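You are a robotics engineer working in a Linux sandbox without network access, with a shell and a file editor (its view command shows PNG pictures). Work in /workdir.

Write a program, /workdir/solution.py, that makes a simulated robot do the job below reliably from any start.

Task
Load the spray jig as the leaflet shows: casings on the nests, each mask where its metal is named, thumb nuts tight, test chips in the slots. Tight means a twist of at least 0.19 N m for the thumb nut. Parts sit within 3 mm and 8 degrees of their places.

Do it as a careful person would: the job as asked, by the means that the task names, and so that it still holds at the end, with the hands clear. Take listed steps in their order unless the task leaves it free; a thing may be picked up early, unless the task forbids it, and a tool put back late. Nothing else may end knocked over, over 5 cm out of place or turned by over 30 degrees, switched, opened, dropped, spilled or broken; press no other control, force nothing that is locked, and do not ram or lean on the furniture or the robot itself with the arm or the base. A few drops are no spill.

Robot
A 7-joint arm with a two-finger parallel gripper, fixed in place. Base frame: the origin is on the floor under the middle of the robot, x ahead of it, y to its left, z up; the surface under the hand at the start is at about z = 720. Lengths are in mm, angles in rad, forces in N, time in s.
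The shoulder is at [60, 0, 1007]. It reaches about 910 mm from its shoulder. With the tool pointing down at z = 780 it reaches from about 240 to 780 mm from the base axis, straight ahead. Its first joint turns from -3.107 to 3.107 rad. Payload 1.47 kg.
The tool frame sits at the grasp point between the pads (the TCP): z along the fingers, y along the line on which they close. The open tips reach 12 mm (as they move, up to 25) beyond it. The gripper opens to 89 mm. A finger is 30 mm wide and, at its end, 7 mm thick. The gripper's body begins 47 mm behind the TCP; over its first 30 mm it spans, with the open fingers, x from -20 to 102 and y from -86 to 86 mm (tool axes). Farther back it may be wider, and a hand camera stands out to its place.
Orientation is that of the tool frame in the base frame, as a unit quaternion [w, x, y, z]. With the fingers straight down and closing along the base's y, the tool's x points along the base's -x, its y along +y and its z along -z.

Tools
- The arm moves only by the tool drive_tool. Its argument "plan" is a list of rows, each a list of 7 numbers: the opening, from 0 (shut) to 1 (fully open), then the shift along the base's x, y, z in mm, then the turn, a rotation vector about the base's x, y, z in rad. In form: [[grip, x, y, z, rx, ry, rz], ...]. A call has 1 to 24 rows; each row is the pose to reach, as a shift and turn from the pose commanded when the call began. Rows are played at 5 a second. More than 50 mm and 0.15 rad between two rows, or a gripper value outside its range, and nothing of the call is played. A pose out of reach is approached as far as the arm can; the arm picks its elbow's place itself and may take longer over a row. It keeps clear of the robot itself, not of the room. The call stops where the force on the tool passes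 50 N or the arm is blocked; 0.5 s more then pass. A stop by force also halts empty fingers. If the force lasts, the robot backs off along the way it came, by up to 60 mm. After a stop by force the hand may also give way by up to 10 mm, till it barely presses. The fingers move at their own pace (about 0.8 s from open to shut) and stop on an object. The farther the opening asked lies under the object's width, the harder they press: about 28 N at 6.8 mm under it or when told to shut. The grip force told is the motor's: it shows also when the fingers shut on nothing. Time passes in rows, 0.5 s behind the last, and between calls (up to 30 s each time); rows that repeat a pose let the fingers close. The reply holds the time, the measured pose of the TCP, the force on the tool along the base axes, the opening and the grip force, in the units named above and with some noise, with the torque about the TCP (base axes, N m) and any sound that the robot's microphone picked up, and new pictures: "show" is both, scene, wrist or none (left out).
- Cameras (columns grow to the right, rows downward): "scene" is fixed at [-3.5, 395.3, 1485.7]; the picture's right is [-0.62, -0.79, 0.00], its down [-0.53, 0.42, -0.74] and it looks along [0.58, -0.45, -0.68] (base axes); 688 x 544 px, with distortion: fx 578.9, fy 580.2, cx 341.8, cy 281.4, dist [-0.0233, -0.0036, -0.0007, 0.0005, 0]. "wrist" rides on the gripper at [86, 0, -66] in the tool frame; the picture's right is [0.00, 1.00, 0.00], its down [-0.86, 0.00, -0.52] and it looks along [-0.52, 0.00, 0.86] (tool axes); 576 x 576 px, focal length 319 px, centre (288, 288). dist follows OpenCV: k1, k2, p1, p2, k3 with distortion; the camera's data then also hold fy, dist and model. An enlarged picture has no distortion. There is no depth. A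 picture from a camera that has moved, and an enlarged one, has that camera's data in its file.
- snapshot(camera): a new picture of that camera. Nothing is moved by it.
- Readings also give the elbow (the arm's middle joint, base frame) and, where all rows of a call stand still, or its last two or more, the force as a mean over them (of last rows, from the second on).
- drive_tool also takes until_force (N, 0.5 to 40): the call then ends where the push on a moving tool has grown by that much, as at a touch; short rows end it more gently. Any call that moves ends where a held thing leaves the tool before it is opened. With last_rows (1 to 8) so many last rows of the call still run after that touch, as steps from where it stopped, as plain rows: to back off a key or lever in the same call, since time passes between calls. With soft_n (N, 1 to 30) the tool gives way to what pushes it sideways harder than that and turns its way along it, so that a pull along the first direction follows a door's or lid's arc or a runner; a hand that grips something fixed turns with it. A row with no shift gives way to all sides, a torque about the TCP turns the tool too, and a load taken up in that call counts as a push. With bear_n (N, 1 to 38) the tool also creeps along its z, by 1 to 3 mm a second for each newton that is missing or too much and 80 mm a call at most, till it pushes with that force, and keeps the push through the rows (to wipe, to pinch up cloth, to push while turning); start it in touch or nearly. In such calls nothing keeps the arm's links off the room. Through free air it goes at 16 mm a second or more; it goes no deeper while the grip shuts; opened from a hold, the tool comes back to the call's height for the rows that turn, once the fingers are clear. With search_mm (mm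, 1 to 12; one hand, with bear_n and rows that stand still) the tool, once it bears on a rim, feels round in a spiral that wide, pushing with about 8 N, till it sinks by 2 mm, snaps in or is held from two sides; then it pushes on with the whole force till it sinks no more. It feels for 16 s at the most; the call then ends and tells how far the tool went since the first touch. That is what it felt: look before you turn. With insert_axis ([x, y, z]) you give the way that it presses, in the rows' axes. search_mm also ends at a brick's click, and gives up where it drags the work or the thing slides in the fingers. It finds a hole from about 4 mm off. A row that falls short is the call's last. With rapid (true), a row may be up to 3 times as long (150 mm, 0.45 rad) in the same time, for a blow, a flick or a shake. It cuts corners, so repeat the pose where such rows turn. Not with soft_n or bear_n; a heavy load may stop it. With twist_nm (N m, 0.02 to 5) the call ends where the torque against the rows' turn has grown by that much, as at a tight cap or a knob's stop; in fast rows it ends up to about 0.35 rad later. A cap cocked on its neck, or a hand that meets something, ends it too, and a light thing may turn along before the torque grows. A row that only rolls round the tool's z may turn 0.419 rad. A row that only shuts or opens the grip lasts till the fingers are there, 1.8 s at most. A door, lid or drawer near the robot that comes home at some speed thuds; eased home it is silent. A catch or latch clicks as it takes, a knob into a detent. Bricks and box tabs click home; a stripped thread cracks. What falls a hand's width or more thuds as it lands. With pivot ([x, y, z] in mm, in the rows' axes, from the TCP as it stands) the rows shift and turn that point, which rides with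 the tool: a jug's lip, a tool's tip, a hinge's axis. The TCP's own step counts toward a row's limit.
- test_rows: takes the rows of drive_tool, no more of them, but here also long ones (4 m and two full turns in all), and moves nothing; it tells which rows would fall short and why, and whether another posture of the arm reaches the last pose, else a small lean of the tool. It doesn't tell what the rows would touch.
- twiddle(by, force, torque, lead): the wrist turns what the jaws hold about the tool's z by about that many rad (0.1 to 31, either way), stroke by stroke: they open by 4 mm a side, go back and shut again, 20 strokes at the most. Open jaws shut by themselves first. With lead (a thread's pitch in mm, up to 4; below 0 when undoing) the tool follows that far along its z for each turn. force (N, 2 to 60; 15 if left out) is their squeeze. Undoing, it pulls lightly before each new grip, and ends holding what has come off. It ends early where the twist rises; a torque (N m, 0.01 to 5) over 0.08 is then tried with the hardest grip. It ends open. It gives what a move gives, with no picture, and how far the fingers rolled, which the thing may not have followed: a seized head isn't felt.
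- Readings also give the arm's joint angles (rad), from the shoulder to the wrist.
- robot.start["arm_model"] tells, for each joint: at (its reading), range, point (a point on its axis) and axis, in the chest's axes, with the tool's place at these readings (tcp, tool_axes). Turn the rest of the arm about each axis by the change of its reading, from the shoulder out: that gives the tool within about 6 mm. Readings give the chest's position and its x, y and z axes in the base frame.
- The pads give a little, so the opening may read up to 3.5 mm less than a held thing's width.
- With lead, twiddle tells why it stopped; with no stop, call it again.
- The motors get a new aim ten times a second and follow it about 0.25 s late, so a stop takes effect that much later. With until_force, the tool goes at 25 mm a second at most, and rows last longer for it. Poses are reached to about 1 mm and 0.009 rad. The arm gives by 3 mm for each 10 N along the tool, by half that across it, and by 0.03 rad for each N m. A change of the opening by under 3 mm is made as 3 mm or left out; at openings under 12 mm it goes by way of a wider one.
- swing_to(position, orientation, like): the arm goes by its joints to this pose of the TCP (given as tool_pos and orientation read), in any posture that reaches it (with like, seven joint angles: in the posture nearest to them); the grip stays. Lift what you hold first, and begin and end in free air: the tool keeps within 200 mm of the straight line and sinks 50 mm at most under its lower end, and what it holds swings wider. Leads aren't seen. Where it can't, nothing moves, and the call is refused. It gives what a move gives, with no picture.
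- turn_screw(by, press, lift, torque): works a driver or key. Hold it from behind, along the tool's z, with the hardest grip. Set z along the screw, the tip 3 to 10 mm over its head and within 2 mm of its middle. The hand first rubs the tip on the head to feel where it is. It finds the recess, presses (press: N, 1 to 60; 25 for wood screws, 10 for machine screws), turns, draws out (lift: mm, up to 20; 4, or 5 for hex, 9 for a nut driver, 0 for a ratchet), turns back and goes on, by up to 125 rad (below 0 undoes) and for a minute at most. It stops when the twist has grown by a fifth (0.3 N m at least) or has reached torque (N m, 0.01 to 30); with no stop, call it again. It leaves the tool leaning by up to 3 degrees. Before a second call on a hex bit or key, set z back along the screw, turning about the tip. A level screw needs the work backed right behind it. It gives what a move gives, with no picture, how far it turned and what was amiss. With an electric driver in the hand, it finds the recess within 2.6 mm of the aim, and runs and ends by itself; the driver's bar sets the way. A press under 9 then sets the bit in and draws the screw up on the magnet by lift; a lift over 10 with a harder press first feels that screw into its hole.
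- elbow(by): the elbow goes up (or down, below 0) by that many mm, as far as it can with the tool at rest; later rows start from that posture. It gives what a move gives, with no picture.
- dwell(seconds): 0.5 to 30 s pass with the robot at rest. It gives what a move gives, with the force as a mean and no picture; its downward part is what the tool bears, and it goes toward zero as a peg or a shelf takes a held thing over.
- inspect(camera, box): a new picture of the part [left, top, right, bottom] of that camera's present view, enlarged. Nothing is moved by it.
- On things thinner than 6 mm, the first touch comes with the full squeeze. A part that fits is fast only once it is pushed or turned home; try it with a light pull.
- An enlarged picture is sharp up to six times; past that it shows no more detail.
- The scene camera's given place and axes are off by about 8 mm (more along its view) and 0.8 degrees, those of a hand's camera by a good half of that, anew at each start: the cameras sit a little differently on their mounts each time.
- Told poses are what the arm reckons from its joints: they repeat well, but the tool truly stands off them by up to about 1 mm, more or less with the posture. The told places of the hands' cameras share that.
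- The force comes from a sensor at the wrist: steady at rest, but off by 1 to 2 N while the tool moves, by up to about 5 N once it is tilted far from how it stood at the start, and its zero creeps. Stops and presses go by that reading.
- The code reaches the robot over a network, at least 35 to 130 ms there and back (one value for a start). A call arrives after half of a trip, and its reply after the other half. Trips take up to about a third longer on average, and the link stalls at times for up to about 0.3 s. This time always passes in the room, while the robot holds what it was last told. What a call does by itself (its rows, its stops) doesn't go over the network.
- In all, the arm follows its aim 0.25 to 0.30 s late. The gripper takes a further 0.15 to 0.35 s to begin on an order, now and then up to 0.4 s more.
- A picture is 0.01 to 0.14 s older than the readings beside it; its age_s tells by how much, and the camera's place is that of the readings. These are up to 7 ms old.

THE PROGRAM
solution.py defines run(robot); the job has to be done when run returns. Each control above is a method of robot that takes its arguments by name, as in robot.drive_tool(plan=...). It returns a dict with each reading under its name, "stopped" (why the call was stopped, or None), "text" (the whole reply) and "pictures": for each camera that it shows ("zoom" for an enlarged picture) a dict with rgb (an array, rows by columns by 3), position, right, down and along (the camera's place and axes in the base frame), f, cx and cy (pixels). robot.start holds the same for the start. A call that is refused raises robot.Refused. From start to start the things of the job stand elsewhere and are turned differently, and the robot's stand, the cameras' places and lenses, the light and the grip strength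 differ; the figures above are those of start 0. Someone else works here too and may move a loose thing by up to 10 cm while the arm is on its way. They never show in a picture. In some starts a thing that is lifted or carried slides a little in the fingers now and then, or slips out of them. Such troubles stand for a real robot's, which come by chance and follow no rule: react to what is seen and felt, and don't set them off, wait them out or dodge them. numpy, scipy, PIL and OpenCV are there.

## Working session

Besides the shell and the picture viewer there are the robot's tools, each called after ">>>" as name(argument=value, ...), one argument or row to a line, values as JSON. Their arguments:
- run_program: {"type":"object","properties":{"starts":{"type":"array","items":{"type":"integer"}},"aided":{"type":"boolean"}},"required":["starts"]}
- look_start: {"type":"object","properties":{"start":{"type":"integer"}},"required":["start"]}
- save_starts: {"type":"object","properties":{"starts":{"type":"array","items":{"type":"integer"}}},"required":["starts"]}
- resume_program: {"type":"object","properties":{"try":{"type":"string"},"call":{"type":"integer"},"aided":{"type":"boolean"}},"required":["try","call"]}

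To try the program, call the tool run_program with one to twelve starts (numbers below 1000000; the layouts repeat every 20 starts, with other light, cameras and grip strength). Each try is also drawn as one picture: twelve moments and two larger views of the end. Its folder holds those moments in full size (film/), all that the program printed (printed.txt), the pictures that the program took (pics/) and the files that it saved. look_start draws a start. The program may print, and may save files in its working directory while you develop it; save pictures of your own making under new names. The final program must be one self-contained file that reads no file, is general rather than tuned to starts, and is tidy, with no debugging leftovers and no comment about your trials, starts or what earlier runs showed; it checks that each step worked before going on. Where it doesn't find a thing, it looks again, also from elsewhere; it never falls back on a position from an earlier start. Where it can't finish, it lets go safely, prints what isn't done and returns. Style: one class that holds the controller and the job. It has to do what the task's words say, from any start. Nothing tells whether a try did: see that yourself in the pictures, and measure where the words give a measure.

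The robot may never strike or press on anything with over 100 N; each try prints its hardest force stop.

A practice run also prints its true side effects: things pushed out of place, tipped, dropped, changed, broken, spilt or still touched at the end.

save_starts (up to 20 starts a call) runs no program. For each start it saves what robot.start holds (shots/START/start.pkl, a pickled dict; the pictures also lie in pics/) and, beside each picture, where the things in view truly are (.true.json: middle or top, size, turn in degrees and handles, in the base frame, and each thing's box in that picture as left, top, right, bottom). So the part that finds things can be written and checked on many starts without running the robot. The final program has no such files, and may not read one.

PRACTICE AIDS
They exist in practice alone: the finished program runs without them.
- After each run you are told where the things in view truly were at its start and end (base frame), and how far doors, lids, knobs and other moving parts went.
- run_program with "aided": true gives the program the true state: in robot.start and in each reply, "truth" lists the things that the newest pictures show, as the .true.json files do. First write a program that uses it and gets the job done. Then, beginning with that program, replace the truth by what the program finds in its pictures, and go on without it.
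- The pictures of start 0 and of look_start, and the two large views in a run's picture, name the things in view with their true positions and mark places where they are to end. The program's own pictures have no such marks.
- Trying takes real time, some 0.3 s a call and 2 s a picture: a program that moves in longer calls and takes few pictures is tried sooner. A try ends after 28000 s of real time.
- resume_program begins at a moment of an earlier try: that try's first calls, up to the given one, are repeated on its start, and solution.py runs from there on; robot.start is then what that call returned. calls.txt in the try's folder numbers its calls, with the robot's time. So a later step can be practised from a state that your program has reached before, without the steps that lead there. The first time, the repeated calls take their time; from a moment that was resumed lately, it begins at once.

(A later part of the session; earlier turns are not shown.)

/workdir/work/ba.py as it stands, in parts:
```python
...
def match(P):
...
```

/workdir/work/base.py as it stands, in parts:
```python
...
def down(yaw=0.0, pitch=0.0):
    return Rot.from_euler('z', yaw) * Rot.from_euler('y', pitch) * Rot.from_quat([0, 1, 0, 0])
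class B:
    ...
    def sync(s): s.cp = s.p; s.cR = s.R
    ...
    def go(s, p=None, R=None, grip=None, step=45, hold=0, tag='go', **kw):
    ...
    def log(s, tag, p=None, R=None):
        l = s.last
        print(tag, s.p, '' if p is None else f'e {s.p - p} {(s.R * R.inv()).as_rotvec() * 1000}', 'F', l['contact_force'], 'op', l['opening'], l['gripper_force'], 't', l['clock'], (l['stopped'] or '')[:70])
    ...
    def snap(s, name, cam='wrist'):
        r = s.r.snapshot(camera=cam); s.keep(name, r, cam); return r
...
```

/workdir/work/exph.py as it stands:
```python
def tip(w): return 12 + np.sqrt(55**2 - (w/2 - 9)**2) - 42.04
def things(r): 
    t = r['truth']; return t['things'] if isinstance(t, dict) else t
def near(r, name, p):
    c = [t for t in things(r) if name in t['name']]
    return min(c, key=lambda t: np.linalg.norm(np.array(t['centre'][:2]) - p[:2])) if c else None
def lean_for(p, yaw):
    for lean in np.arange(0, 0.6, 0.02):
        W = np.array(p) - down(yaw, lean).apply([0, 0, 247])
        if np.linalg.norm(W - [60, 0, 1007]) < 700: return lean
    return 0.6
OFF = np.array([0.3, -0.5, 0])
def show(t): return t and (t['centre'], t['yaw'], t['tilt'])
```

View /workdir/work/v.png

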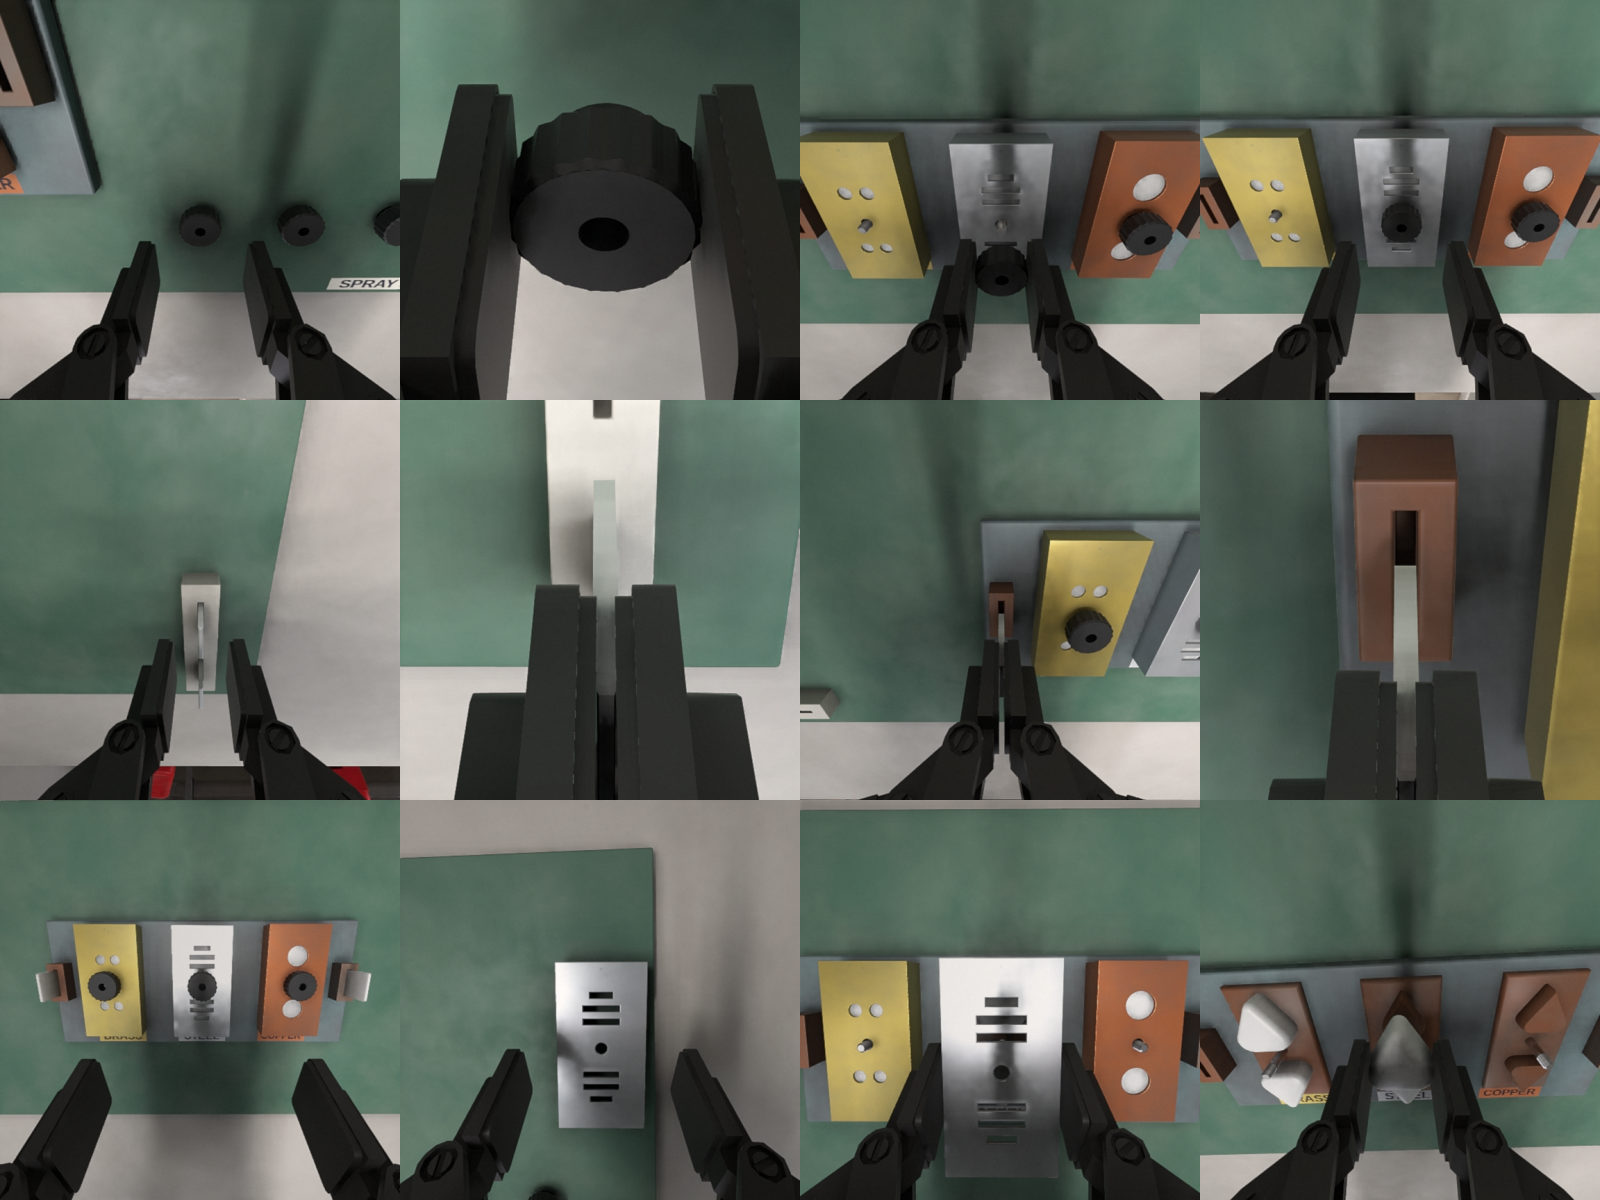

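>>> resume_program(
  try="runs/006_start0",
  call=164,
  aided=true,
)

```text
start 0: the program ran to its end; ended at 388 s after 48 calls; force stops 0; side effects: none; picture: runs/007_start0/film.png
truly, at the start (base frame, mm): white casing middle [725.0, 290.0, 735.0], turned -82.0 degrees; white casing middle [725.0, 220.0, 735.0], turned -100.0 degrees; white casing middle [655.0, 290.0, 735.0], turned -87.0 degrees; white casing middle [655.0, 220.0, 735.0], turned 82.0 degrees; white casing middle [585.0, 290.0, 735.0], turned 95.0 degrees; white casing middle [585.0, 220.0, 735.0], turned 86.0 degrees; brass spray mask middle [665.0, -402.0, 739.0], turned -88.0 degrees; steel spray mask middle [665.0, -487.0, 739.0], turned -92.0 degrees; copper spray mask middle [665.0, -317.0, 739.0], turned -89.0 degrees; test chip middle [510.0, 280.0, 751.0], turned -90.0 degrees; test chip middle [510.0, 230.0, 751.0], turned -90.0 degrees; thumb nut middle [540.0, -315.0, 736.0], turned -90.0 degrees; thumb nut middle [540.0, -377.0, 736.0], turned -90.0 degrees; thumb nut middle [540.0, -439.0, 736.0], turned -90.0 degrees
truly, at the end (base frame, mm): white casing middle [657.0, -190.0, 750.0], turned -90.0 degrees; white casing middle [657.0, -105.0, 750.0], turned -90.0 degrees; white casing middle [658.0, -20.0, 750.0], turned -90.0 degrees; white casing middle [602.0, -190.0, 750.0], turned 90.0 degrees; white casing middle [602.0, -105.0, 750.0], turned 90.0 degrees; white casing middle [602.0, -20.0, 750.0], turned 89.0 degrees; brass spray mask middle [630.0, -20.0, 749.0], turned -90.0 degrees; steel spray mask middle [629.0, -105.0, 749.0], turned -90.0 degrees; copper spray mask middle [630.0, -190.0, 749.0], turned -91.0 degrees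; test chip middle [510.0, 280.0, 751.0], turned -90.0 degrees; test chip middle [510.0, 230.0, 751.0], turned -90.0 degrees; thumb nut middle [629.0, -190.0, 768.0], turned 3.0 degrees; thumb nut middle [540.0, -377.0, 736.0], turned -90.0 degrees; thumb nut middle [540.0, -439.0, 736.0], turned -90.0 degrees; spray jig middle [625.0, -105.0, 747.0], turned -90.0 degrees; spray jig board middle [625.0, -95.0, 733.0], turned -90.0 degrees
-0.01] [0.0, -0.5, -0.3] 24.8 28.7 -164.7 ([629.0, -190.0, 768.0], 32.0, 0) ([625.0, -105.0, 747.0], -90.0, 0)
3 [0.04, -0.12, -0.04] [-0.2, -0.8, -0.4] 24.5 28.3 -166.9 ([629.0, -190.0, 768.0], 32.0, 0) ([625.0, -105.0, 747.0], -90.0, 0)
4 [0.08, -0.05, 0.12] [-0.5, -0.4, 0.4] 24.5 28.1 -169.0 ([629.0, -190.0, 768.0], 32.0, 0) ([625.0, -105.0, 747.0], -90.0, 0)
5 [0.03, -0.21, 0.18] [-0.9, -0.2, 0.0] 24.1 27.8 -171.1 ([629.0, -190.0, 768.0], 31.0, 0) ([625.0, -105.0, 747.0], -90.0, 0)
6 [0.15, -0.16, 0.15] [-0.9, -0.5, -0.5] 24.1 27.8 -173.3 ([629.0, -190.0, 768.0], 29.0, 0) ([625.0, -105.0, 747.0], -90.0, 0)
7 [0.08, -0.07, 0.16] [0.0, -0.7, -0.4] 24.1 27.4 -175.9 ([629.0, -190.0, 768.0], 27.0, 0) ([625.0, -105.0, 747.0], -90.0, 0)
8 [0.16, 0.01, 0.18] [-0.5, -0.9, -0.6] 24.1 28.1 -177.9 ([629.0, -190.0, 768.0], 25.0, 0) ([625.0, -105.0, 747.0], -90.0, 0)
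9 [0.04, -0.12, 0.24] [-1.3, -0.4, -0.3] 24.1 28.1 179.8 ([629.0, -190.0, 768.0], 23.0, 0) ([625.0, -105.0, 747.0], -90.0, 0)
10 [-0.02, -0.09, 0.3] [0.3, -0.8, -0.4] 24.1 27.8 177.3 ([629.0, -190.0, 768.0], 21.0, 0) ([625.0, -105.0, 747.0], -90.0, 0)
11 [-0.04, -0.02, 0.26] [0.8, -0.9, -0.4] 24.1 27.6 175.1 ([629.0, -190.0, 768.0], 19.0, 0) ([625.0, -105.0, 747.0], -90.0, 0)
12 [0.09, 0.03, 0.23] [-0.2, -1.1, -0.6] 24.1 27.4 172.8 ([629.0, -190.0, 768.0], 16.0, 0) ([625.0, -105.0, 747.0], -90.0, 0)
13 [0.03, -0.05, 0.29] [2.0, -1.5, -0.6] 24.5 27.7 170.7 ([629.0, -190.0, 768.0], 15.0, 0) ([625.0, -105.0, 747.0], -90.0, 0)
14 [0.02, 0.04, 0.28] [-0.4, -0.4, -0.3] 24.5 28.1 168.3 ([629.0, -190.0, 768.0], 13.0, 0) ([625.0, -105.0, 747.0], -90.0, 0)
15 [0.04, 0.06, 0.28] [0.0, -0.8, -0.4] 24.5 27.4 166.2 ([629.0, -190.0, 768.0], 11.0, 0) ([625.0, -105.0, 747.0], -90.0, 0)
16 [0.05, -0.08, 0.39] [0.0, -0.8, -0.6] 24.5 28.0 163.9 ([629.0, -190.0, 768.0], 8.0, 0) ([625.0, -105.0, 747.0], -90.0, 0)
17 [0.09, -0.15, 0.41] [0.6, -0.8, -0.4] 24.5 28.0 161.6 ([629.0, -190.0, 768.0], 6.0, 0) ([625.0, -105.0, 747.0], -90.0, 0)
18 [-0.14, 0.06, 0.38] [0.5, -0.5, -0.6] 24.5 28.6 159.5 ([629.0, -190.0, 768.0], 5.0, 0) ([625.0, -105.0, 747.0], -90.0, 0)
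19 [0.03, 0.04, 0.34] [-1.0, -0.7, 0.3] 24.8 27.6 156.9 ([629.0, -190.0, 768.0], 4.0, 0) ([625.0, -105.0, 747.0], -90.0, 0)
20 [-0.04, 0.0, 0.33] [2.1, -2.4, -0.5] 24.8 27.7 154.7 ([629.0, -190.0, 768.0], 3.0, 0) ([625.0, -105.0, 747.0], -90.0, 0)
21 [0.11, -0.17, 0.3] [-0.7, -1.0, -0.6] 25.2 27.7 152.2 ([629.0, -190.0, 768.0], 3.0, 0) ([625.0, -105.0, 747.0], -90.0, 0)
```

```bash
cd /workdir; cat > work/exp4.py <<'EOF'
def aim(b, target, yaw, lean, dist):
    R = down(yaw, lean); cam = np.array(target) - R.apply([-0.516, 0, 0.856]) * dist
    b.go(cam - R.apply([86, 0, -66]), R, hold=1)
class Lost(Exception): pass
LOG = []
def held(b, name, tag):
    t = near(b.snap(tag), name, b.p)
    if t is None or np.linalg.norm(np.array(t['centre']) - b.p) > 55:
        LOG.append(f'{tag} LOST {show(t)} at {b.p} t={b.last["clock"]} op={b.last["opening"]}')
        raise Lost
    LOG.append(f'{tag} {b.R.inv().apply(np.array(t["centre"]) - b.p).round(0)} yaw {t["yaw"]} tilt {t["tilt"]} F {b.last["gripper_force"]} op {b.last["opening"]} t={b.last["clock"]}')
    return t
def lost(b, tag):
    p = b.p
    b.go(p + [0, 0, 60], grip=1.0); b.go([p[0] - 50, p[1], 880], down(np.pi, 0.3))
    r = b.snap('lost' + tag); LOG.append('   after: ' + str([(t['name'], *show(t)) for t in things(r) if t['tilt'] > 3 or np.linalg.norm(np.array(t['centre'][:2]) - p[:2]) < 70]))
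def put(b, t, tag, name, xy, yaw, zb, half, lift, depth, opening):
    da = yaw - np.radians(t['yaw']) if yaw is not None else 0
    da = (da + np.pi) % (2 * np.pi) - np.pi
    Z = Rot.from_euler('z', da); R = Z * b.cR
    goal = np.array([*xy, zb + half]) + OFF + Z.apply(b.p - (np.array(t['centre']) + OFF))
    b.go([goal[0], goal[1], max(b.cp[2], goal[2] + lift)], R); b.go(goal + [0, 0, lift], R); held(b, name, tag + 'hov')
    b.go(goal + [0, 0, depth], step=10); b.go(goal - [0, 0, 3], step=2, until_force=4)
    LOG.append(f'{tag} down {b.p - goal}')
    if name == 'nut': b.last = b.r.twiddle(by=5, lead=1.0); b.sync()
    b.go(grip=opening, hold=2); b.go(b.cp + [0, 0, 50]); LOG.append(f'{tag} done {show(near(b.snap(tag + "done"), name, goal))}')
def look(b, name, xy, tag, z, yaw, grip):
    xy = np.array(xy, float)
    for i in range(3):
        lean = lean_for([*xy, 755], yaw)
        b.go([xy[0] - 20, xy[1], z], down(yaw, lean), grip=grip)
        t = near(b.snap(tag + 'pre'), name, xy)
        if np.linalg.norm(t['centre'][:2] - xy) < 4: break
        LOG.append(f'{tag} MOVED {xy} {show(t)} t={b.last["clock"]}'); xy = np.array(t['centre'][:2])
    return t, lean
def job(b):
    s = 1 if b.last['joint angles'][6] > 0 else -1
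    b.go((b.p + [562, -95, 970]) / 2, down(s * 1.6)); b.go([562, -95, 970], down(np.pi, 0.3), hold=1); b.snap('ov0')
    J = [625, -105, 740]
    for k, (yaw, lean, dist) in enumerate([(1.7,0,230),(3.14,0.55,210),(3.14,-0.15,210),(4.5,0,230)]):
        aim(b, J, yaw, lean, dist); b.snap(f'cal{k}')
    b.go([562, -345, 970], down(np.pi, 0.3), hold=1); b.snap('ov1')
    b.go([562, 155, 970], down(np.pi, 0.3), hold=1); b.snap('ov2')
    jobs = [((585,220),(-1,-20)),((655,290),(1,-20)),((585,290),(-1,-105)),((725,220),(1,-105)),((655,220),(-1,-190)),((725,290),(1,-190))]
    for k, (xy, (sg, sy)) in enumerate(jobs):
        try:
            t, lean = look(b, 'casing', xy, f'c{k}', 820, np.pi, 0.55); a = np.radians(t['yaw'] + 90)
            g = np.array(t['centre']) * [1, 1, 0] - 8.5 * np.array([np.cos(a), np.sin(a), 0]) + OFF
            R = down(a if sg < 0 else a + np.pi, lean); tcp = g + [0, 0, 730 + 15 * np.sin(lean)] - R.apply([0, 0, 24.5])
            b.go(tcp + [0, 0, 30], R); b.snap(f'c{k}near'); b.go(tcp, step=10); b.go(grip=0.25, hold=2)
            b.go(tcp + [0, 0, 45]); t = held(b, 'casing', f'c{k}held')
            put(b, t, f'c{k}', 'casing', (630 + 28 * sg, sy), -sg * np.pi / 2, 742, 7.5, 31, 14, 0.5)
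        except Lost: lost(b, f'c{k}')
    for k, (name, xy, sy) in enumerate((('copper', (665, -317), -190), ('brass', (665, -402), -20), ('steel', (665, -487), -105))):
        try:
            t, lean = look(b, name, xy, f'm{k}', 840, np.pi, 0.8)
            R = down(np.radians(t['yaw'] + 270), lean); tcp = np.array([*t['centre'][:2], 733 + 10 * np.sin(lean)]) + OFF - R.apply([0, 0, 22])
            b.go(tcp + [0, 0, 35], R); b.snap(f'm{k}near'); b.go(tcp, step=10); b.go(grip=0.4, hold=2)
            b.go(tcp + [0, 0, 50]); t = held(b, name, f'm{k}held')
            put(b, t, f'm{k}', name, (630, sy), -np.pi / 2, 738, 11, 40, 25, 0.75)
        except Lost: lost(b, f'm{k}')
    for k, (xy, sy) in enumerate((((540, -315), -190), ((540, -377), -105), ((540, -439), -20))):
        try:
            t, lean = look(b, 'nut', xy, f'n{k}', 810, np.pi, 0.5)
            tcp = np.array([*t['centre'][:2], 731.5 + 24.8]) + OFF
            b.go(tcp + [0, 0, 25], down(np.pi)); b.snap(f'n{k}near'); b.go(tcp, step=10); b.go(grip=0.15, hold=2)
            b.go(tcp + [0, 0, 60]); t = held(b, 'nut', f'n{k}held')
            put(b, t, f'n{k}', 'nut', (630, sy), None, 767, 8, 15, 3, 0.5)
            b.go(R=down(np.pi))
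        except Lost: lost(b, f'n{k}')
    for k, (xy, sy) in enumerate((((510, 230), 32), ((510, 280), -242))):
        try:
            t, lean = look(b, 'chip', xy, f'p{k}', 850, np.pi, 0.3)
            tcp = np.array([*t['centre'][:2], 758 + 24.4]) + OFF
            b.go(tcp + [0, 0, 25], down(np.radians(t['yaw'] + 180))); b.snap(f'p{k}near'); b.go(tcp, step=10); b.go(grip=0.0, hold=2)
            b.go(tcp + [0, 0, 70], step=15); t = held(b, 'chip', f'p{k}held')
            put(b, t, f'p{k}', 'chip', (630, sy), 0, 740, 20, 26, 17, 0.2)
        except Lost: lost(b, f'p{k}')
    b.go([562, -95, 900], down(np.pi, 0.3), grip=1.0, hold=1); b.snap('end')
def run(robot):
    import traceback, io, contextlib
    b = B(robot); b.quiet = True
    out = io.StringIO()
    try:
        with contextlib.redirect_stdout(out): job(b)
    except Exception: LOG.append(traceback.format_exc())
    open('log.txt', 'w').write('\n'.join(LOG) + '\n' + out.getvalue())
    print('\n'.join(l[:200] for l in LOG if 'LOST' in l or 'MOVED' in l or 'Error' in l))
EOF
cat work/base.py work/exph.py work/exp4.py > solution.py
```

```text
(no output)
```

>>> run_program(
  starts=[1,2,3,4,5,7,9,12],
  aided=true,
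)

```text
start 1: the program ran to its end; ended at 348 s after 247 calls; force stops 0; side effects: none; picture: runs/008_start1/film.png
truly, at the start (base frame, mm): white casing middle [725.0, 290.0, 735.0], turned -82.0 degrees; white casing middle [725.0, 220.0, 735.0], turned -100.0 degrees; white casing middle [655.0, 290.0, 735.0], turned -87.0 degrees; white casing middle [655.0, 220.0, 735.0], turned 82.0 degrees; white casing middle [585.0, 290.0, 735.0], turned 95.0 degrees; white casing middle [585.0, 220.0, 735.0], turned 86.0 degrees; brass spray mask middle [665.0, -402.0, 739.0], turned -88.0 degrees; steel spray mask middle [665.0, -487.0, 739.0], turned -92.0 degrees; copper spray mask middle [665.0, -317.0, 739.0], turned -89.0 degrees; test chip middle [510.0, 280.0, 751.0], turned -90.0 degrees; test chip middle [510.0, 230.0, 751.0], turned -90.0 degrees; thumb nut middle [540.0, -315.0, 736.0], turned -90.0 degrees; thumb nut middle [540.0, -377.0, 736.0], turned -90.0 degrees; thumb nut middle [540.0, -439.0, 736.0], turned -90.0 degrees; spray jig middle [625.0, -105.0, 747.0], turned -90.0 degrees; spray jig board middle [625.0, -95.0, 733.0], turned -90.0 degrees
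truly, at the end (base frame, mm): white casing middle [657.0, -190.0, 750.0], turned -90.0 degrees; white casing middle [657.0, -105.0, 750.0], turned -89.0 degrees; white casing middle [658.0, -20.0, 750.0], turned -90.0 degrees; white casing middle [602.0, -190.0, 750.0], turned 89.0 degrees; white casing middle [602.0, -105.0, 750.0], turned 89.0 degrees; white casing middle [602.0, -20.0, 750.0], turned 90.0 degrees; brass spray mask middle [629.0, -20.0, 749.0], turned -90.0 degrees; steel spray mask middle [629.0, -105.0, 749.0], turned -90.0 degrees; copper spray mask middle [630.0, -190.0, 749.0], turned -90.0 degrees; test chip middle [630.0, -242.0, 760.0], turned 0.0 degrees; test chip middle [630.0, 32.0, 760.0], turned 0.0 degrees; thumb nut middle [630.0, -190.0, 773.0], turned -16.0 degrees; thumb nut middle [630.0, -105.0, 773.0], turned -17.0 degrees; thumb nut middle [630.0, -20.0, 773.0], turned -17.0 degrees; spray jig middle [625.0, -105.0, 747.0], turned -90.0 degrees; spray jig board middle [625.0, -95.0, 733.0], turned -90.0 degrees

start 2: the program ran to its end; ended at 363 s after 242 calls; force stops 0; side effects: none; picture: runs/008_start2/film.png
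truly, at the start (base frame, mm): white casing middle [725.0, 290.0, 735.0], turned -82.0 degrees; white casing middle [725.0, 220.0, 735.0], turned -100.0 degrees; white casing middle [655.0, 290.0, 735.0], turned -87.0 degrees; white casing middle [655.0, 220.0, 735.0], turned 82.0 degrees; white casing middle [585.0, 290.0, 735.0], turned 95.0 degrees; white casing middle [585.0, 220.0, 735.0], turned 86.0 degrees; brass spray mask middle [665.0, -402.0, 739.0], turned -88.0 degrees; steel spray mask middle [665.0, -487.0, 739.0], turned -92.0 degrees; copper spray mask middle [665.0, -317.0, 739.0], turned -89.0 degrees; test chip middle [510.0, 280.0, 751.0], turned -90.0 degrees; test chip middle [510.0, 230.0, 751.0], turned -90.0 degrees; thumb nut middle [540.0, -315.0, 736.0], turned -90.0 degrees; thumb nut middle [540.0, -377.0, 736.0], turned -90.0 degrees; thumb nut middle [540.0, -439.0, 736.0], turned -90.0 degrees; spray jig middle [625.0, -105.0, 747.0], turned -90.0 degrees; spray jig board middle [625.0, -95.0, 733.0], turned -90.0 degrees
truly, at the end (base frame, mm): white casing middle [648.0, 308.0, 735.0], turned -55.0 degrees; white casing middle [657.0, -105.0, 750.0], turned -90.0 degrees; white casing middle [657.0, -20.0, 750.0], turned -91.0 degrees; white casing middle [602.0, -190.0, 750.0], turned 90.0 degrees; white casing middle [602.0, -105.0, 750.0], turned 90.0 degrees; white casing middle [602.0, -20.0, 750.0], turned 90.0 degrees; brass spray mask middle [630.0, -19.0, 749.0], turned -90.0 degrees; steel spray mask middle [630.0, -105.0, 749.0], turned -90.0 degrees; copper spray mask middle [630.0, -190.0, 749.0], turned -90.0 degrees; test chip middle [630.0, -245.0, 774.0], turned 0.0 degrees; test chip middle [630.0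, 29.0, 774.0], turned -1.0 degrees; thumb nut middle [630.0, -190.0, 773.0], turned -18.0 degrees; thumb nut middle [630.0, -105.0, 773.0], turned -17.0 degrees; thumb nut middle [630.0, -20.0, 773.0], turned -15.0 degrees; spray jig middle [625.0, -105.0, 747.0], turned -90.0 degrees; spray jig board middle [625.0, -95.0, 733.0], turned -90.0 degrees
c5held LOST ([648.0, 308.0, 735.0], -55.0, 0) at [713.2 288.2 800. ] t=133.2 op=21.6

start 3: the program ran to its end; ended at 331 s after 243 calls; force stops 0; side effects: none; picture: runs/008_start3/film.png
truly, at the start (base frame, mm): white casing middle [725.0, 290.0, 735.0], turned -82.0 degrees; white casing middle [725.0, 220.0, 735.0], turned -100.0 degrees; white casing middle [655.0, 290.0, 735.0], turned -87.0 degrees; white casing middle [655.0, 220.0, 735.0], turned 82.0 degrees; white casing middle [585.0, 290.0, 735.0], turned 95.0 degrees; white casing middle [585.0, 220.0, 735.0], turned 86.0 degrees; brass spray mask middle [665.0, -402.0, 739.0], turned -88.0 degrees; copper spray mask middle [665.0, -317.0, 739.0], turned -89.0 degrees; test chip middle [510.0, 280.0, 751.0], turned -90.0 degrees; test chip middle [510.0, 230.0, 751.0], turned -90.0 degrees; thumb nut middle [540.0, -315.0, 736.0], turned -90.0 degrees; thumb nut middle [540.0, -377.0, 736.0], turned -90.0 degrees; thumb nut middle [540.0, -439.0, 736.0], turned -90.0 degrees; spray jig middle [625.0, -105.0, 747.0], turned -90.0 degrees; spray jig board middle [625.0, -95.0, 733.0], turned -90.0 degrees
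truly, at the end (base frame, mm): white casing middle [662.0, -194.0, 760.0], turned -127.0 degrees; white casing middle [657.0, -105.0, 750.0], turned -90.0 degrees; white casing middle [658.0, -20.0, 750.0], turned -91.0 degrees; white casing middle [602.0, -190.0, 750.0], turned 90.0 degrees; white casing middle [602.0, -105.0, 750.0], turned 90.0 degrees; white casing middle [602.0, -20.0, 750.0], turned 90.0 degrees; brass spray mask middle [629.0, -20.0, 749.0], turned -90.0 degrees; steel spray mask middle [629.0, -105.0, 749.0], turned -90.0 degrees; copper spray mask middle [629.0, -190.0, 757.0], turned -89.0 degrees; test chip middle [624.0, -242.0, 764.0], turned 0.0 degrees; test chip middle [629.0, 32.0, 760.0], turned 0.0 degrees; thumb nut middle [625.0, -195.0, 775.0], turned -41.0 degrees; thumb nut middle [630.0, -105.0, 773.0], turned -14.0 degrees; thumb nut middle [562.0, -333.0, 736.0], turned -117.0 degrees; spray jig middle [625.0, -105.0, 747.0], turned -90.0 degrees; spray jig board middle [625.0, -95.0, 733.0], turned -90.0 degrees
n2hov LOST ([630.0, -105.0, 773.0], -14.0, 0) at [630.  -20.4 811. ] t=284.5 op=13.6

start 4: the program ran to its end; ended at 238 s after 204 calls; force stops 1, the hardest at 55 N; side effects: none; picture: runs/008_start4/film.png
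truly, at the start (base frame, mm): white casing middle [725.0, 290.0, 735.0], turned -82.0 degrees; white casing middle [725.0, 220.0, 735.0], turned -100.0 degrees; white casing middle [655.0, 290.0, 735.0], turned -87.0 degrees; white casing middle [655.0, 220.0, 735.0], turned 82.0 degrees; white casing middle [585.0, 290.0, 735.0], turned 95.0 degrees; white casing middle [585.0, 220.0, 735.0], turned 86.0 degrees; brass spray mask middle [665.0, -402.0, 739.0], turned -88.0 degrees; steel spray mask middle [665.0, -487.0, 739.0], turned -92.0 degrees; copper spray mask middle [665.0, -317.0, 739.0], turned -89.0 degrees; test chip middle [510.0, 280.0, 751.0], turned -90.0 degrees; test chip middle [510.0, 230.0, 751.0], turned -90.0 degrees; thumb nut middle [540.0, -315.0, 736.0], turned -90.0 degrees; thumb nut middle [540.0, -377.0, 736.0], turned -90.0 degrees; thumb nut middle [540.0, -439.0, 736.0], turned -90.0 degrees; spray jig middle [625.0, -105.0, 747.0], turned -90.0 degrees; spray jig board middle [625.0, -95.0, 733.0], turned -90.0 degrees
truly, at the end (base frame, mm): white casing middle [658.0, -190.0, 750.0], turned -90.0 degrees; white casing middle [658.0, -105.0, 750.0], turned -91.0 degrees; white casing middle [648.0, 104.0, 735.0], turned 129.0 degrees; white casing middle [602.0, -190.0, 750.0], turned 90.0 degrees; white casing middle [603.0, -105.0, 750.0], turned 90.0 degrees; white casing middle [602.0, -20.0, 750.0], turned 89.0 degrees; brass spray mask middle [665.0, -402.0, 739.0], turned -88.0 degrees; steel spray mask middle [665.0, -487.0, 739.0], turned -92.0 degrees; copper spray mask middle [630.0, -190.0, 749.0], turned -90.0 degrees; test chip middle [510.0, 280.0, 751.0], turned -90.0 degrees; test chip middle [510.0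, 230.0, 751.0], turned -90.0 degrees; thumb nut middle [540.0, -315.0, 736.0], turned -90.0 degrees; thumb nut middle [540.0, -377.0, 736.0], turned -90.0 degrees; thumb nut middle [540.0, -439.0, 736.0], turned -90.0 degrees; spray jig middle [625.0, -105.0, 747.0], turned -90.0 degrees; spray jig board middle [625.0, -95.0, 733.0], turned -90.0 degrees
c1hov LOST ([602.0, -20.0, 750.0], 89.0, 0) at [648.6 -18.3 800.9] t=53.6 op=21.6
m1held LOST ([665.0, -402.0, 739.0], -88.0, 0) at [ 644.8 -361.6  845.3] t=160.6 op=35.2
m2held LOST ([665.0, -487.0, 739.0], -92.0, 0) at [ 624.6 -416.2  857. ] t=170.7 op=35.6
n0held LOST ([540.0, -315.0, 736.0], -90.0, 0) at [ 508.6 -244.6  866.8] t=180.3 op=13.3
n1held LOST ([540.0, -315.0, 736.0], -90.0, 0) at [ 508.5 -307.2  866.8] t=190.2 op=12.7
n2held LOST ([540.0, -377.0, 736.0], -90.0, 0) at [ 509.  -368.7  866.6] t=200.8 op=13.3
p0held LOST ([510.0, 280.0, 751.0], -90.0, 0) at [478.8 300.6 902. ] t=215.4 op=0.0
p1held LOST ([510.0, 280.0, 751.0], -90.0, 0) at [479.3 349.8 901.9] t=229.9 op=0.0

start 5: the program ran to its end; ended at 381 s after 247 calls; force stops 0; side effects: none; picture: runs/008_start5/film.png
truly, at the start (base frame, mm): white casing middle [725.0, 290.0, 735.0], turned -82.0 degrees; white casing middle [725.0, 220.0, 735.0], turned -100.0 degrees; white casing middle [655.0, 290.0, 735.0], turned -87.0 degrees; white casing middle [655.0, 220.0, 735.0], turned 82.0 degrees; white casing middle [585.0, 290.0, 735.0], turned 95.0 degrees; white casing middle [585.0, 220.0, 735.0], turned 86.0 degrees; brass spray mask middle [665.0, -402.0, 739.0], turned -88.0 degrees; steel spray mask middle [665.0, -487.0, 739.0], turned -92.0 degrees; copper spray mask middle [665.0, -317.0, 739.0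], turned -89.0 degrees; test chip middle [510.0, 280.0, 751.0], turned -90.0 degrees; test chip middle [510.0, 230.0, 751.0], turned -90.0 degrees; thumb nut middle [540.0, -315.0, 736.0], turned -90.0 degrees; thumb nut middle [540.0, -377.0, 736.0], turned -90.0 degrees; thumb nut middle [540.0, -439.0, 736.0], turned -90.0 degrees; spray jig middle [625.0, -105.0, 747.0], turned -90.0 degrees; spray jig board middle [625.0, -95.0, 733.0], turned -90.0 degrees
truly, at the end (base frame, mm): white casing middle [658.0, -190.0, 750.0], turned -90.0 degrees; white casing middle [657.0, -105.0, 750.0], turned -90.0 degrees; white casing middle [657.0, -20.0, 750.0], turned -90.0 degrees; white casing middle [602.0, -190.0, 750.0], turned 90.0 degrees; white casing middle [602.0, -105.0, 750.0], turned 90.0 degrees; white casing middle [602.0, -20.0, 750.0], turned 89.0 degrees; brass spray mask middle [629.0, -19.0, 749.0], turned -90.0 degrees; steel spray mask middle [629.0, -105.0, 749.0], turned -90.0 degrees; copper spray mask middle [629.0, -190.0, 749.0], turned -90.0 degrees; test chip middle [630.0, -225.0, 760.0], turned 0.0 degrees; test chip middle [630.0, 32.0, 760.0], turned 0.0 degrees; thumb nut middle [630.0, -190.0, 773.0], turned -16.0 degrees; thumb nut middle [629.0, -105.0, 773.0], turned -16.0 degrees; thumb nut middle [629.0, -20.0, 773.0], turned -18.0 degrees; spray jig middle [624.0, -105.0, 747.0], turned -90.0 degrees; spray jig board middle [625.0, -95.0, 733.0], turned -90.0 degrees

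start 7: the program ran to its end; ended at 352 s after 247 calls; force stops 0; side effects: none; picture: runs/008_start7/film.png
truly, at the start (base frame, mm): white casing middle [725.0, 290.0, 735.0], turned -82.0 degrees; white casing middle [725.0, 220.0, 735.0], turned -100.0 degrees; white casing middle [655.0, 290.0, 735.0], turned -87.0 degrees; white casing middle [655.0, 220.0, 735.0], turned 82.0 degrees; white casing middle [585.0, 290.0, 735.0], turned 95.0 degrees; white casing middle [585.0, 220.0, 735.0], turned 86.0 degrees; brass spray mask middle [665.0, -402.0, 739.0], turned -88.0 degrees; steel spray mask middle [665.0, -487.0, 739.0], turned -92.0 degrees; copper spray mask middle [665.0, -317.0, 739.0], turned -89.0 degrees; test chip middle [510.0, 280.0, 751.0], turned -90.0 degrees; test chip middle [510.0, 230.0, 751.0], turned -90.0 degrees; thumb nut middle [540.0, -315.0, 736.0], turned -90.0 degrees; thumb nut middle [540.0, -377.0, 736.0], turned -90.0 degrees; thumb nut middle [540.0, -439.0, 736.0], turned -90.0 degrees; spray jig board middle [625.0, -95.0, 733.0], turned -90.0 degrees; spray jig middle [625.0, -105.0, 747.0], turned -90.0 degrees
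truly, at the end (base frame, mm): white casing middle [657.0, -190.0, 750.0], turned -90.0 degrees; white casing middle [658.0, -105.0, 750.0], turned -90.0 degrees; white casing middle [658.0, -20.0, 750.0], turned -90.0 degrees; white casing middle [602.0, -190.0, 750.0], turned 90.0 degrees; white casing middle [602.0, -105.0, 750.0], turned 91.0 degrees; white casing middle [602.0, -20.0, 750.0], turned 90.0 degrees; brass spray mask middle [629.0, -20.0, 749.0], turned -90.0 degrees; steel spray mask middle [629.0, -105.0, 749.0], turned -90.0 degrees; copper spray mask middle [629.0, -190.0, 749.0], turned -90.0 degrees; test chip middle [630.0, -242.0, 760.0], turned 0.0 degrees; test chip middle [630.0, 32.0, 760.0], turned 0.0 degrees; thumb nut middle [630.0, -190.0, 773.0], turned -20.0 degrees; thumb nut middle [630.0, -105.0, 773.0], turned -33.0 degrees; thumb nut middle [630.0, -20.0, 773.0], turned -17.0 degrees; spray jig middle [625.0, -105.0, 747.0], turned -90.0 degrees; spray jig board middle [625.0, -95.0, 733.0], turned -90.0 degrees

start 9: the program ran to its end; ended at 363 s after 247 calls; force stops 0; side effects: none; picture: runs/008_start9/film.png
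truly, at the start (base frame, mm): white casing middle [725.0, 290.0, 735.0], turned -82.0 degrees; white casing middle [725.0, 220.0, 735.0], turned -100.0 degrees; white casing middle [655.0, 290.0, 735.0], turned -87.0 degrees; white casing middle [655.0, 220.0, 735.0], turned 82.0 degrees; white casing middle [585.0, 290.0, 735.0], turned 95.0 degrees; white casing middle [585.0, 220.0, 735.0], turned 86.0 degrees; brass spray mask middle [665.0, -402.0, 739.0], turned -88.0 degrees; steel spray mask middle [665.0, -487.0, 739.0], turned -92.0 degrees; copper spray mask middle [665.0, -317.0, 739.0], turned -89.0 degrees; test chip middle [510.0, 280.0, 751.0], turned -90.0 degrees; test chip middle [510.0, 230.0, 751.0], turned -90.0 degrees; thumb nut middle [540.0, -315.0, 736.0], turned -90.0 degrees; thumb nut middle [540.0, -377.0, 736.0], turned -90.0 degrees; thumb nut middle [540.0, -439.0, 736.0], turned -90.0 degrees
truly, at the end (base frame, mm): white casing middle [657.0, -190.0, 750.0], turned -90.0 degrees; white casing middle [658.0, -105.0, 750.0], turned -90.0 degrees; white casing middle [657.0, -20.0, 750.0], turned -90.0 degrees; white casing middle [601.0, -190.0, 750.0], turned 90.0 degrees; white casing middle [602.0, -105.0, 750.0], turned 89.0 degrees; white casing middle [602.0, -20.0, 750.0], turned 89.0 degrees; brass spray mask middle [630.0, -20.0, 749.0], turned -90.0 degrees; steel spray mask middle [629.0, -106.0, 749.0], turned -90.0 degrees; copper spray mask middle [629.0, -190.0, 749.0], turned -90.0 degrees; test chip middle [629.0, -245.0, 774.0], turned 0.0 degrees; test chip middle [629.0, 32.0, 760.0], turned 0.0 degrees; thumb nut middle [629.0, -190.0, 773.0], turned -18.0 degrees; thumb nut middle [629.0, -105.0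, 773.0], turned -17.0 degrees; thumb nut middle [630.0, -20.0, 773.0], turned -16.0 degrees; spray jig middle [624.0, -105.0, 747.0], turned -90.0 degrees; spray jig board middle [625.0, -95.0, 733.0], turned -90.0 degrees

start 12: the program ran to its end; ended at 320 s after 241 calls; force stops 0; side effects: none; picture: runs/008_start12/film.png
truly, at the start (base frame, mm): white casing middle [725.0, 290.0, 735.0], turned -82.0 degrees; white casing middle [725.0, 220.0, 735.0], turned -100.0 degrees; white casing middle [655.0, 290.0, 735.0], turned -87.0 degrees; white casing middle [655.0, 220.0, 735.0], turned 82.0 degrees; white casing middle [585.0, 290.0, 735.0], turned 95.0 degrees; white casing middle [585.0, 220.0, 735.0], turned 86.0 degrees; brass spray mask middle [665.0, -402.0, 739.0], turned -88.0 degrees; steel spray mask middle [665.0, -487.0, 739.0], turned -92.0 degrees; copper spray mask middle [665.0, -317.0, 739.0], turned -89.0 degrees; test chip middle [510.0, 280.0, 751.0], turned -90.0 degrees; test chip middle [510.0, 230.0, 751.0], turned -90.0 degrees; thumb nut middle [540.0, -315.0, 736.0], turned -90.0 degrees; thumb nut middle [540.0, -377.0, 736.0], turned -90.0 degrees; thumb nut middle [540.0, -439.0, 736.0], turned -90.0 degrees
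truly, at the end (base frame, mm): white casing middle [683.0, 58.0, 739.0], turned 115.0 degrees; white casing middle [658.0, -105.0, 750.0], turned -90.0 degrees; white casing middle [658.0, -20.0, 750.0], turned -90.0 degrees; white casing middle [602.0, -190.0, 750.0], turned 89.0 degrees; white casing middle [602.0, -105.0, 750.0], turned 90.0 degrees; white casing middle [602.0, -20.0, 750.0], turned 91.0 degrees; brass spray mask middle [630.0, -20.0, 749.0], turned -90.0 degrees; steel spray mask middle [629.0, -104.0, 749.0], turned -90.0 degrees; copper spray mask middle [630.0, -190.0, 749.0], turned -90.0 degrees; test chip middle [624.0, -243.0, 764.0], turned -2.0 degrees; test chip middle [630.0, 32.0, 760.0], turned 0.0 degrees; thumb nut middle [630.0, -190.0, 773.0], turned -17.0 degrees; thumb nut middle [630.0, -105.0, 773.0], turned -16.0 degrees; thumb nut middle [567.0, -370.0, 736.0], turned 40.0 degrees; spray jig middle [625.0, -105.0, 747.0], turned -90.0 degrees; spray jig board middle [625.0, -95.0, 733.0], turned -90.0 degrees
c5hov LOST ([602.0, -190.0, 750.0], 89.0, 0) at [ 645.  -190.2  800.7] t=124.2 op=21.6
n2hov LOST ([630.0, -105.0, 773.0], -16.0, 0) at [630.1 -20.6 809.2] t=273.7 op=12.8
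```

```bash
cd /workdir; python3 - <<'EOF'
import re,numpy as np
for s in (1,2,3,4,5,7,9,12):
    L=open(f'runs/008_start{s}/log.txt').read().split('\n'); print('== start',s)
    H={}
    for l in L:
        m=re.match(r'(\w\d)(held|hov) \[(.*?)\] yaw (\S+) tilt (\S+) F (\S+) op (\S+)',l)
        if m:
            v=np.array(m[3].split(),float); H[m[1],m[2]]=(v,float(m[5]),l)
            if m[1]=='n0' and m[2]=='held': print('   grip',m[6],m[7])
            if m[2]=='hov':
                a=H[m[1],'held']
                if np.abs(a[0]-v).max()>1.5 or abs(a[1]-float(m[5]))>1 or float(m[5])>3: print('  ',a[2][:70],'|',l[:70])
        if 'LOST' in l or 'MOVED' in l: 
            if not (s==4 and l[0] in 'np'): print('  ',l[:130])
        elif 'after' in l and s!=4: print('  ',l[:260])
        elif ' down ' in l and l[0] in 'pm' and abs(float(l.split()[-1].strip(']') or l.split()[-2]))>3: print('  ',l)
EOF
grep -n -B3 -A3 -i 'passed\|blocked\|50 N' runs/008_start4/log.txt | cut -c1-200 | tail -12; grep -A2 'c1hov LOST' runs/008_start4/log.txt | cut -c1-300
```

```text
== start 1
   grip 27.7 26.1
   n0held [ 2. -0. 18.] yaw -90.0 tilt 0 F 27.7 op 26.1 t=196.0 | n0hov [ 1. -0. 20.] yaw -90.0 tilt 0 F 27.8 op 26.1 t=198.4
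   p0 down [-0.1 -0.3 13.2]
== start 2
   c5held LOST ([648.0, 308.0, 735.0], -55.0, 0) at [713.2 288.2 800. ] t=133.2 op=21.6
      after: [('white casing', [648.0, 308.0, 735.0], -55.0, 0), ('white casing', [601.0, -191.0, 753.0], 90.0, 11)]
   m2 down [-0.23 -0.86  8.  ]
   grip 28.4 26.4
   n2held [-1.  2. 20.] yaw -90.0 tilt 1 F 28.0 op 26.1 t=286.3 | n2hov [ 1.  1. 20.] yaw -90.0 tilt 1 F 27.7 op 26.1 t=291.6
   p0held [-1. -1. 31.] yaw -90.0 tilt 0 F 24.7 op 2.7 t=330.2 | p0hov [-1.  1. 33.] yaw -1.0 tilt 0 F 24.6 op 2.7 t=334.2
   p0 down [-0.2 -0.3 13.8]
   p1held [ 1. -1. 32.] yaw -90.0 tilt 0 F 24.9 op 2.7 t=349.6 | p1hov [ 0.  1. 32.] yaw 0.0 tilt 0 F 24.8 op 2.7 t=354.5
   p1 down [ 0.2 -0.1 13.8]
== start 3
   c5held [ 9.  0. 21.] yaw -84.0 tilt 1 F 25.3 op 31.7 t=129.8 | c5hov [13.  4. 21.] yaw -127.0 tilt 2 F 28.4 op 30.8 t=135.2
   m0 down [0.6  0.09 9.2 ]
   grip 28.0 26.0
   n2hov LOST ([630.0, -105.0, 773.0], -14.0, 0) at [630.  -20.4 811. ] t=284.5 op=13.6
      after: [('white casing', [658.0, -20.0, 750.0], -91.0, 0), ('white casing', [602.0, -20.0, 750.0], 90.0, 0), ('brass spray mask', [629.0, -20.0, 749.0], -90.0, 0), ('copper spray mask', [629.0, -190.0, 757.0], -89.0, 5), ('thumb nut', [625.0, -196.0, 775.0]
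   p0 down [-0.4 -0.3 14.3]
   p1 down [ 0.7 -0.2 13.6]
== start 4
   c0held [-9. -1. 19.] yaw 87.0 tilt 1 F 24.1 op 31.6 t=32.7 | c0hov [-10.   1.  19.] yaw 90.0 tilt 1 F 24.7 op 31.6 t=35.6
   c1hov LOST ([602.0, -20.0, 750.0], 89.0, 0) at [648.6 -18.3 800.9] t=53.6 op=21.6
   m1held LOST ([665.0, -402.0, 739.0], -88.0, 0) at [ 644.8 -361.6  845.3] t=160.6 op=35.2
   m2held LOST ([665.0, -487.0, 739.0], -92.0, 0) at [ 624.6 -416.2  857. ] t=170.7 op=35.6
== start 5
   c3held [ 8.  1. 20.] yaw -102.0 tilt 1 F 25.4 op 31.7 t=94.8 | c3hov [ 9.  0. 18.] yaw -90.0 tilt 1 F 25.6 op 31.7 t=98.5
   c4held [-9. -0. 16.] yaw 83.0 tilt 1 F 25.2 op 31.7 t=115.1 | c4hov [-10.   1.  18.] yaw 90.0 tilt 1 F 25.0 op 31.7 t=119.7
   grip 28.3 26.1
   p1 down [ 0.2 -0.8 13.7]
== start 7
   c5held [10. -0. 21.] yaw -81.0 tilt 1 F 25.4 op 31.4 t=128.6 | c5hov [10. -2. 20.] yaw -80.0 tilt 2 F 24.5 op 31.1 t=133.8
   grip 27.7 25.9
   n1held [ 0. -0. 19.] yaw -103.0 tilt 1 F 27.7 op 25.2 t=239.9 | n1hov [-2. -0. 19.] yaw -103.0 tilt 1 F 27.8 op 25.2 t=242.9
   p0 down [ 0.   0.3 12.5]
   p1 down [ 0.1  0.4 14. ]
== start 9
   c2held [-8.  1. 17.] yaw 98.0 tilt 2 F 24.6 op 31.5 t=71.6 | c2hov [-11.   1.  18.] yaw 90.0 tilt 2 F 25.2 op 31.5 t=76.6
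   c3held [12.  0. 15.] yaw -104.0 tilt 1 F 25.3 op 31.5 t=91.0 | c3hov [10.  2. 19.] yaw -90.0 tilt 1 F 25.2 op 31.5 t=94.4
   grip 27.9 26.1
   p1held [-1. -1. 31.] yaw -90.0 tilt 0 F 25.0 op 2.7 t=349.1 | p1hov [-2.  1. 31.] yaw 0.0 tilt 0 F 24.6 op 2.7 t=354.2
   p1 down [-0.7 -1.  14.4]
== start 12
   c2held [-8. -0. 16.] yaw 96.0 tilt 3 F 25.5 op 32.0 t=65.1 | c2hov [-10.   0.  17.] yaw 90.0 tilt 2 F 25.3 op 32.0 t=68.5
   c5hov LOST ([602.0, -190.0, 750.0], 89.0, 0) at [ 645.  -190.2  800.7] t=124.2 op=21.6
      after: [('white casing', [683.0, 58.0, 739.0], 115.0, 146), ('white casing', [602.0, -190.0, 750.0], 89.0, 0)]
   m2held [ 2.  0. 21.] yaw -92.0 tilt 0 F 27.3 op 54.0 t=172.2 | m2hov [ 0.  0. 21.] yaw -90.0 tilt 0 F 27.7 op 54.0 t=177.2
   grip 27.6 26.0
   n2hov LOST ([630.0, -105.0, 773.0], -16.0, 0) at [630.1 -20.6 809.2] t=273.7 op=12.8
      after: [('white casing', [683.0, 58.0, 739.0], 115.0, 146), ('white casing', [658.0, -20.0, 750.0], -90.0, 0), ('white casing', [602.0, -20.0, 750.0], 91.0, 0), ('brass spray mask', [630.0, -20.0, 749.0], -90.0, 0)]
   p0 down [-0.3 -0.3 12.5]
   p1held [-1. -1. 32.] yaw -90.0 tilt 0 F 25.0 op 2.8 t=307.3 | p1hov [ 1.  0. 31.] yaw 0.0 tilt 0 F 25.0 op 2.8 t=312.1
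   p1 down [ 1.   0.2 14. ]
46-go [ 613.4 -190.1  768.4] e [ 0.61 -0.2   3.8 ] [-3.96  2.07  2.91] F [-0.1, 0.1, 0.7] op 31.6 25.0 t 111.8 stopped in row 9: the force on the tool changed by as much as was aske
47-go [ 645.3 -189.9  769.9] e [0.05 0.21 4.6 ] [ 0.7  -2.09  4.63] F [-0.2, 1.0, 0.6] op 31.6 25.3 t 133.3 stopped in row 9: the force on the tool changed by as much as was aske
48-go [ 630.6 -190.5  765.1] e [ 0.19 -0.7   2.6 ] [-2.  2. -4.] F [-0.1, -0.1, 0.1] op 54.0 27.8 t 150.3 stopped in row 14: the force on the tool changed by as much as was ask
49:go [450.4 399.3 960.1] e [-28.9  49.5  -1.8] [ 89.15  77.83 -77.83] F [-0.9, -0.7, -1.7] op 60.8 2.3 t 231.4 stopped in row 3: the force on the tool passed its limit at 55 N (the 
c1hov LOST ([602.0, -20.0, 750.0], 89.0, 0) at [648.6 -18.3 800.9] t=53.6 op=21.6
   after: [('white casing', [648.0, 104.0, 735.0], 129.0, 180), ('white casing', [602.0, -20.0, 750.0], 89.0, 0)]
c2held [-10.  -0.  19.] yaw 93.0 tilt 1 F 24.6 op 31.6 t=65.8
```

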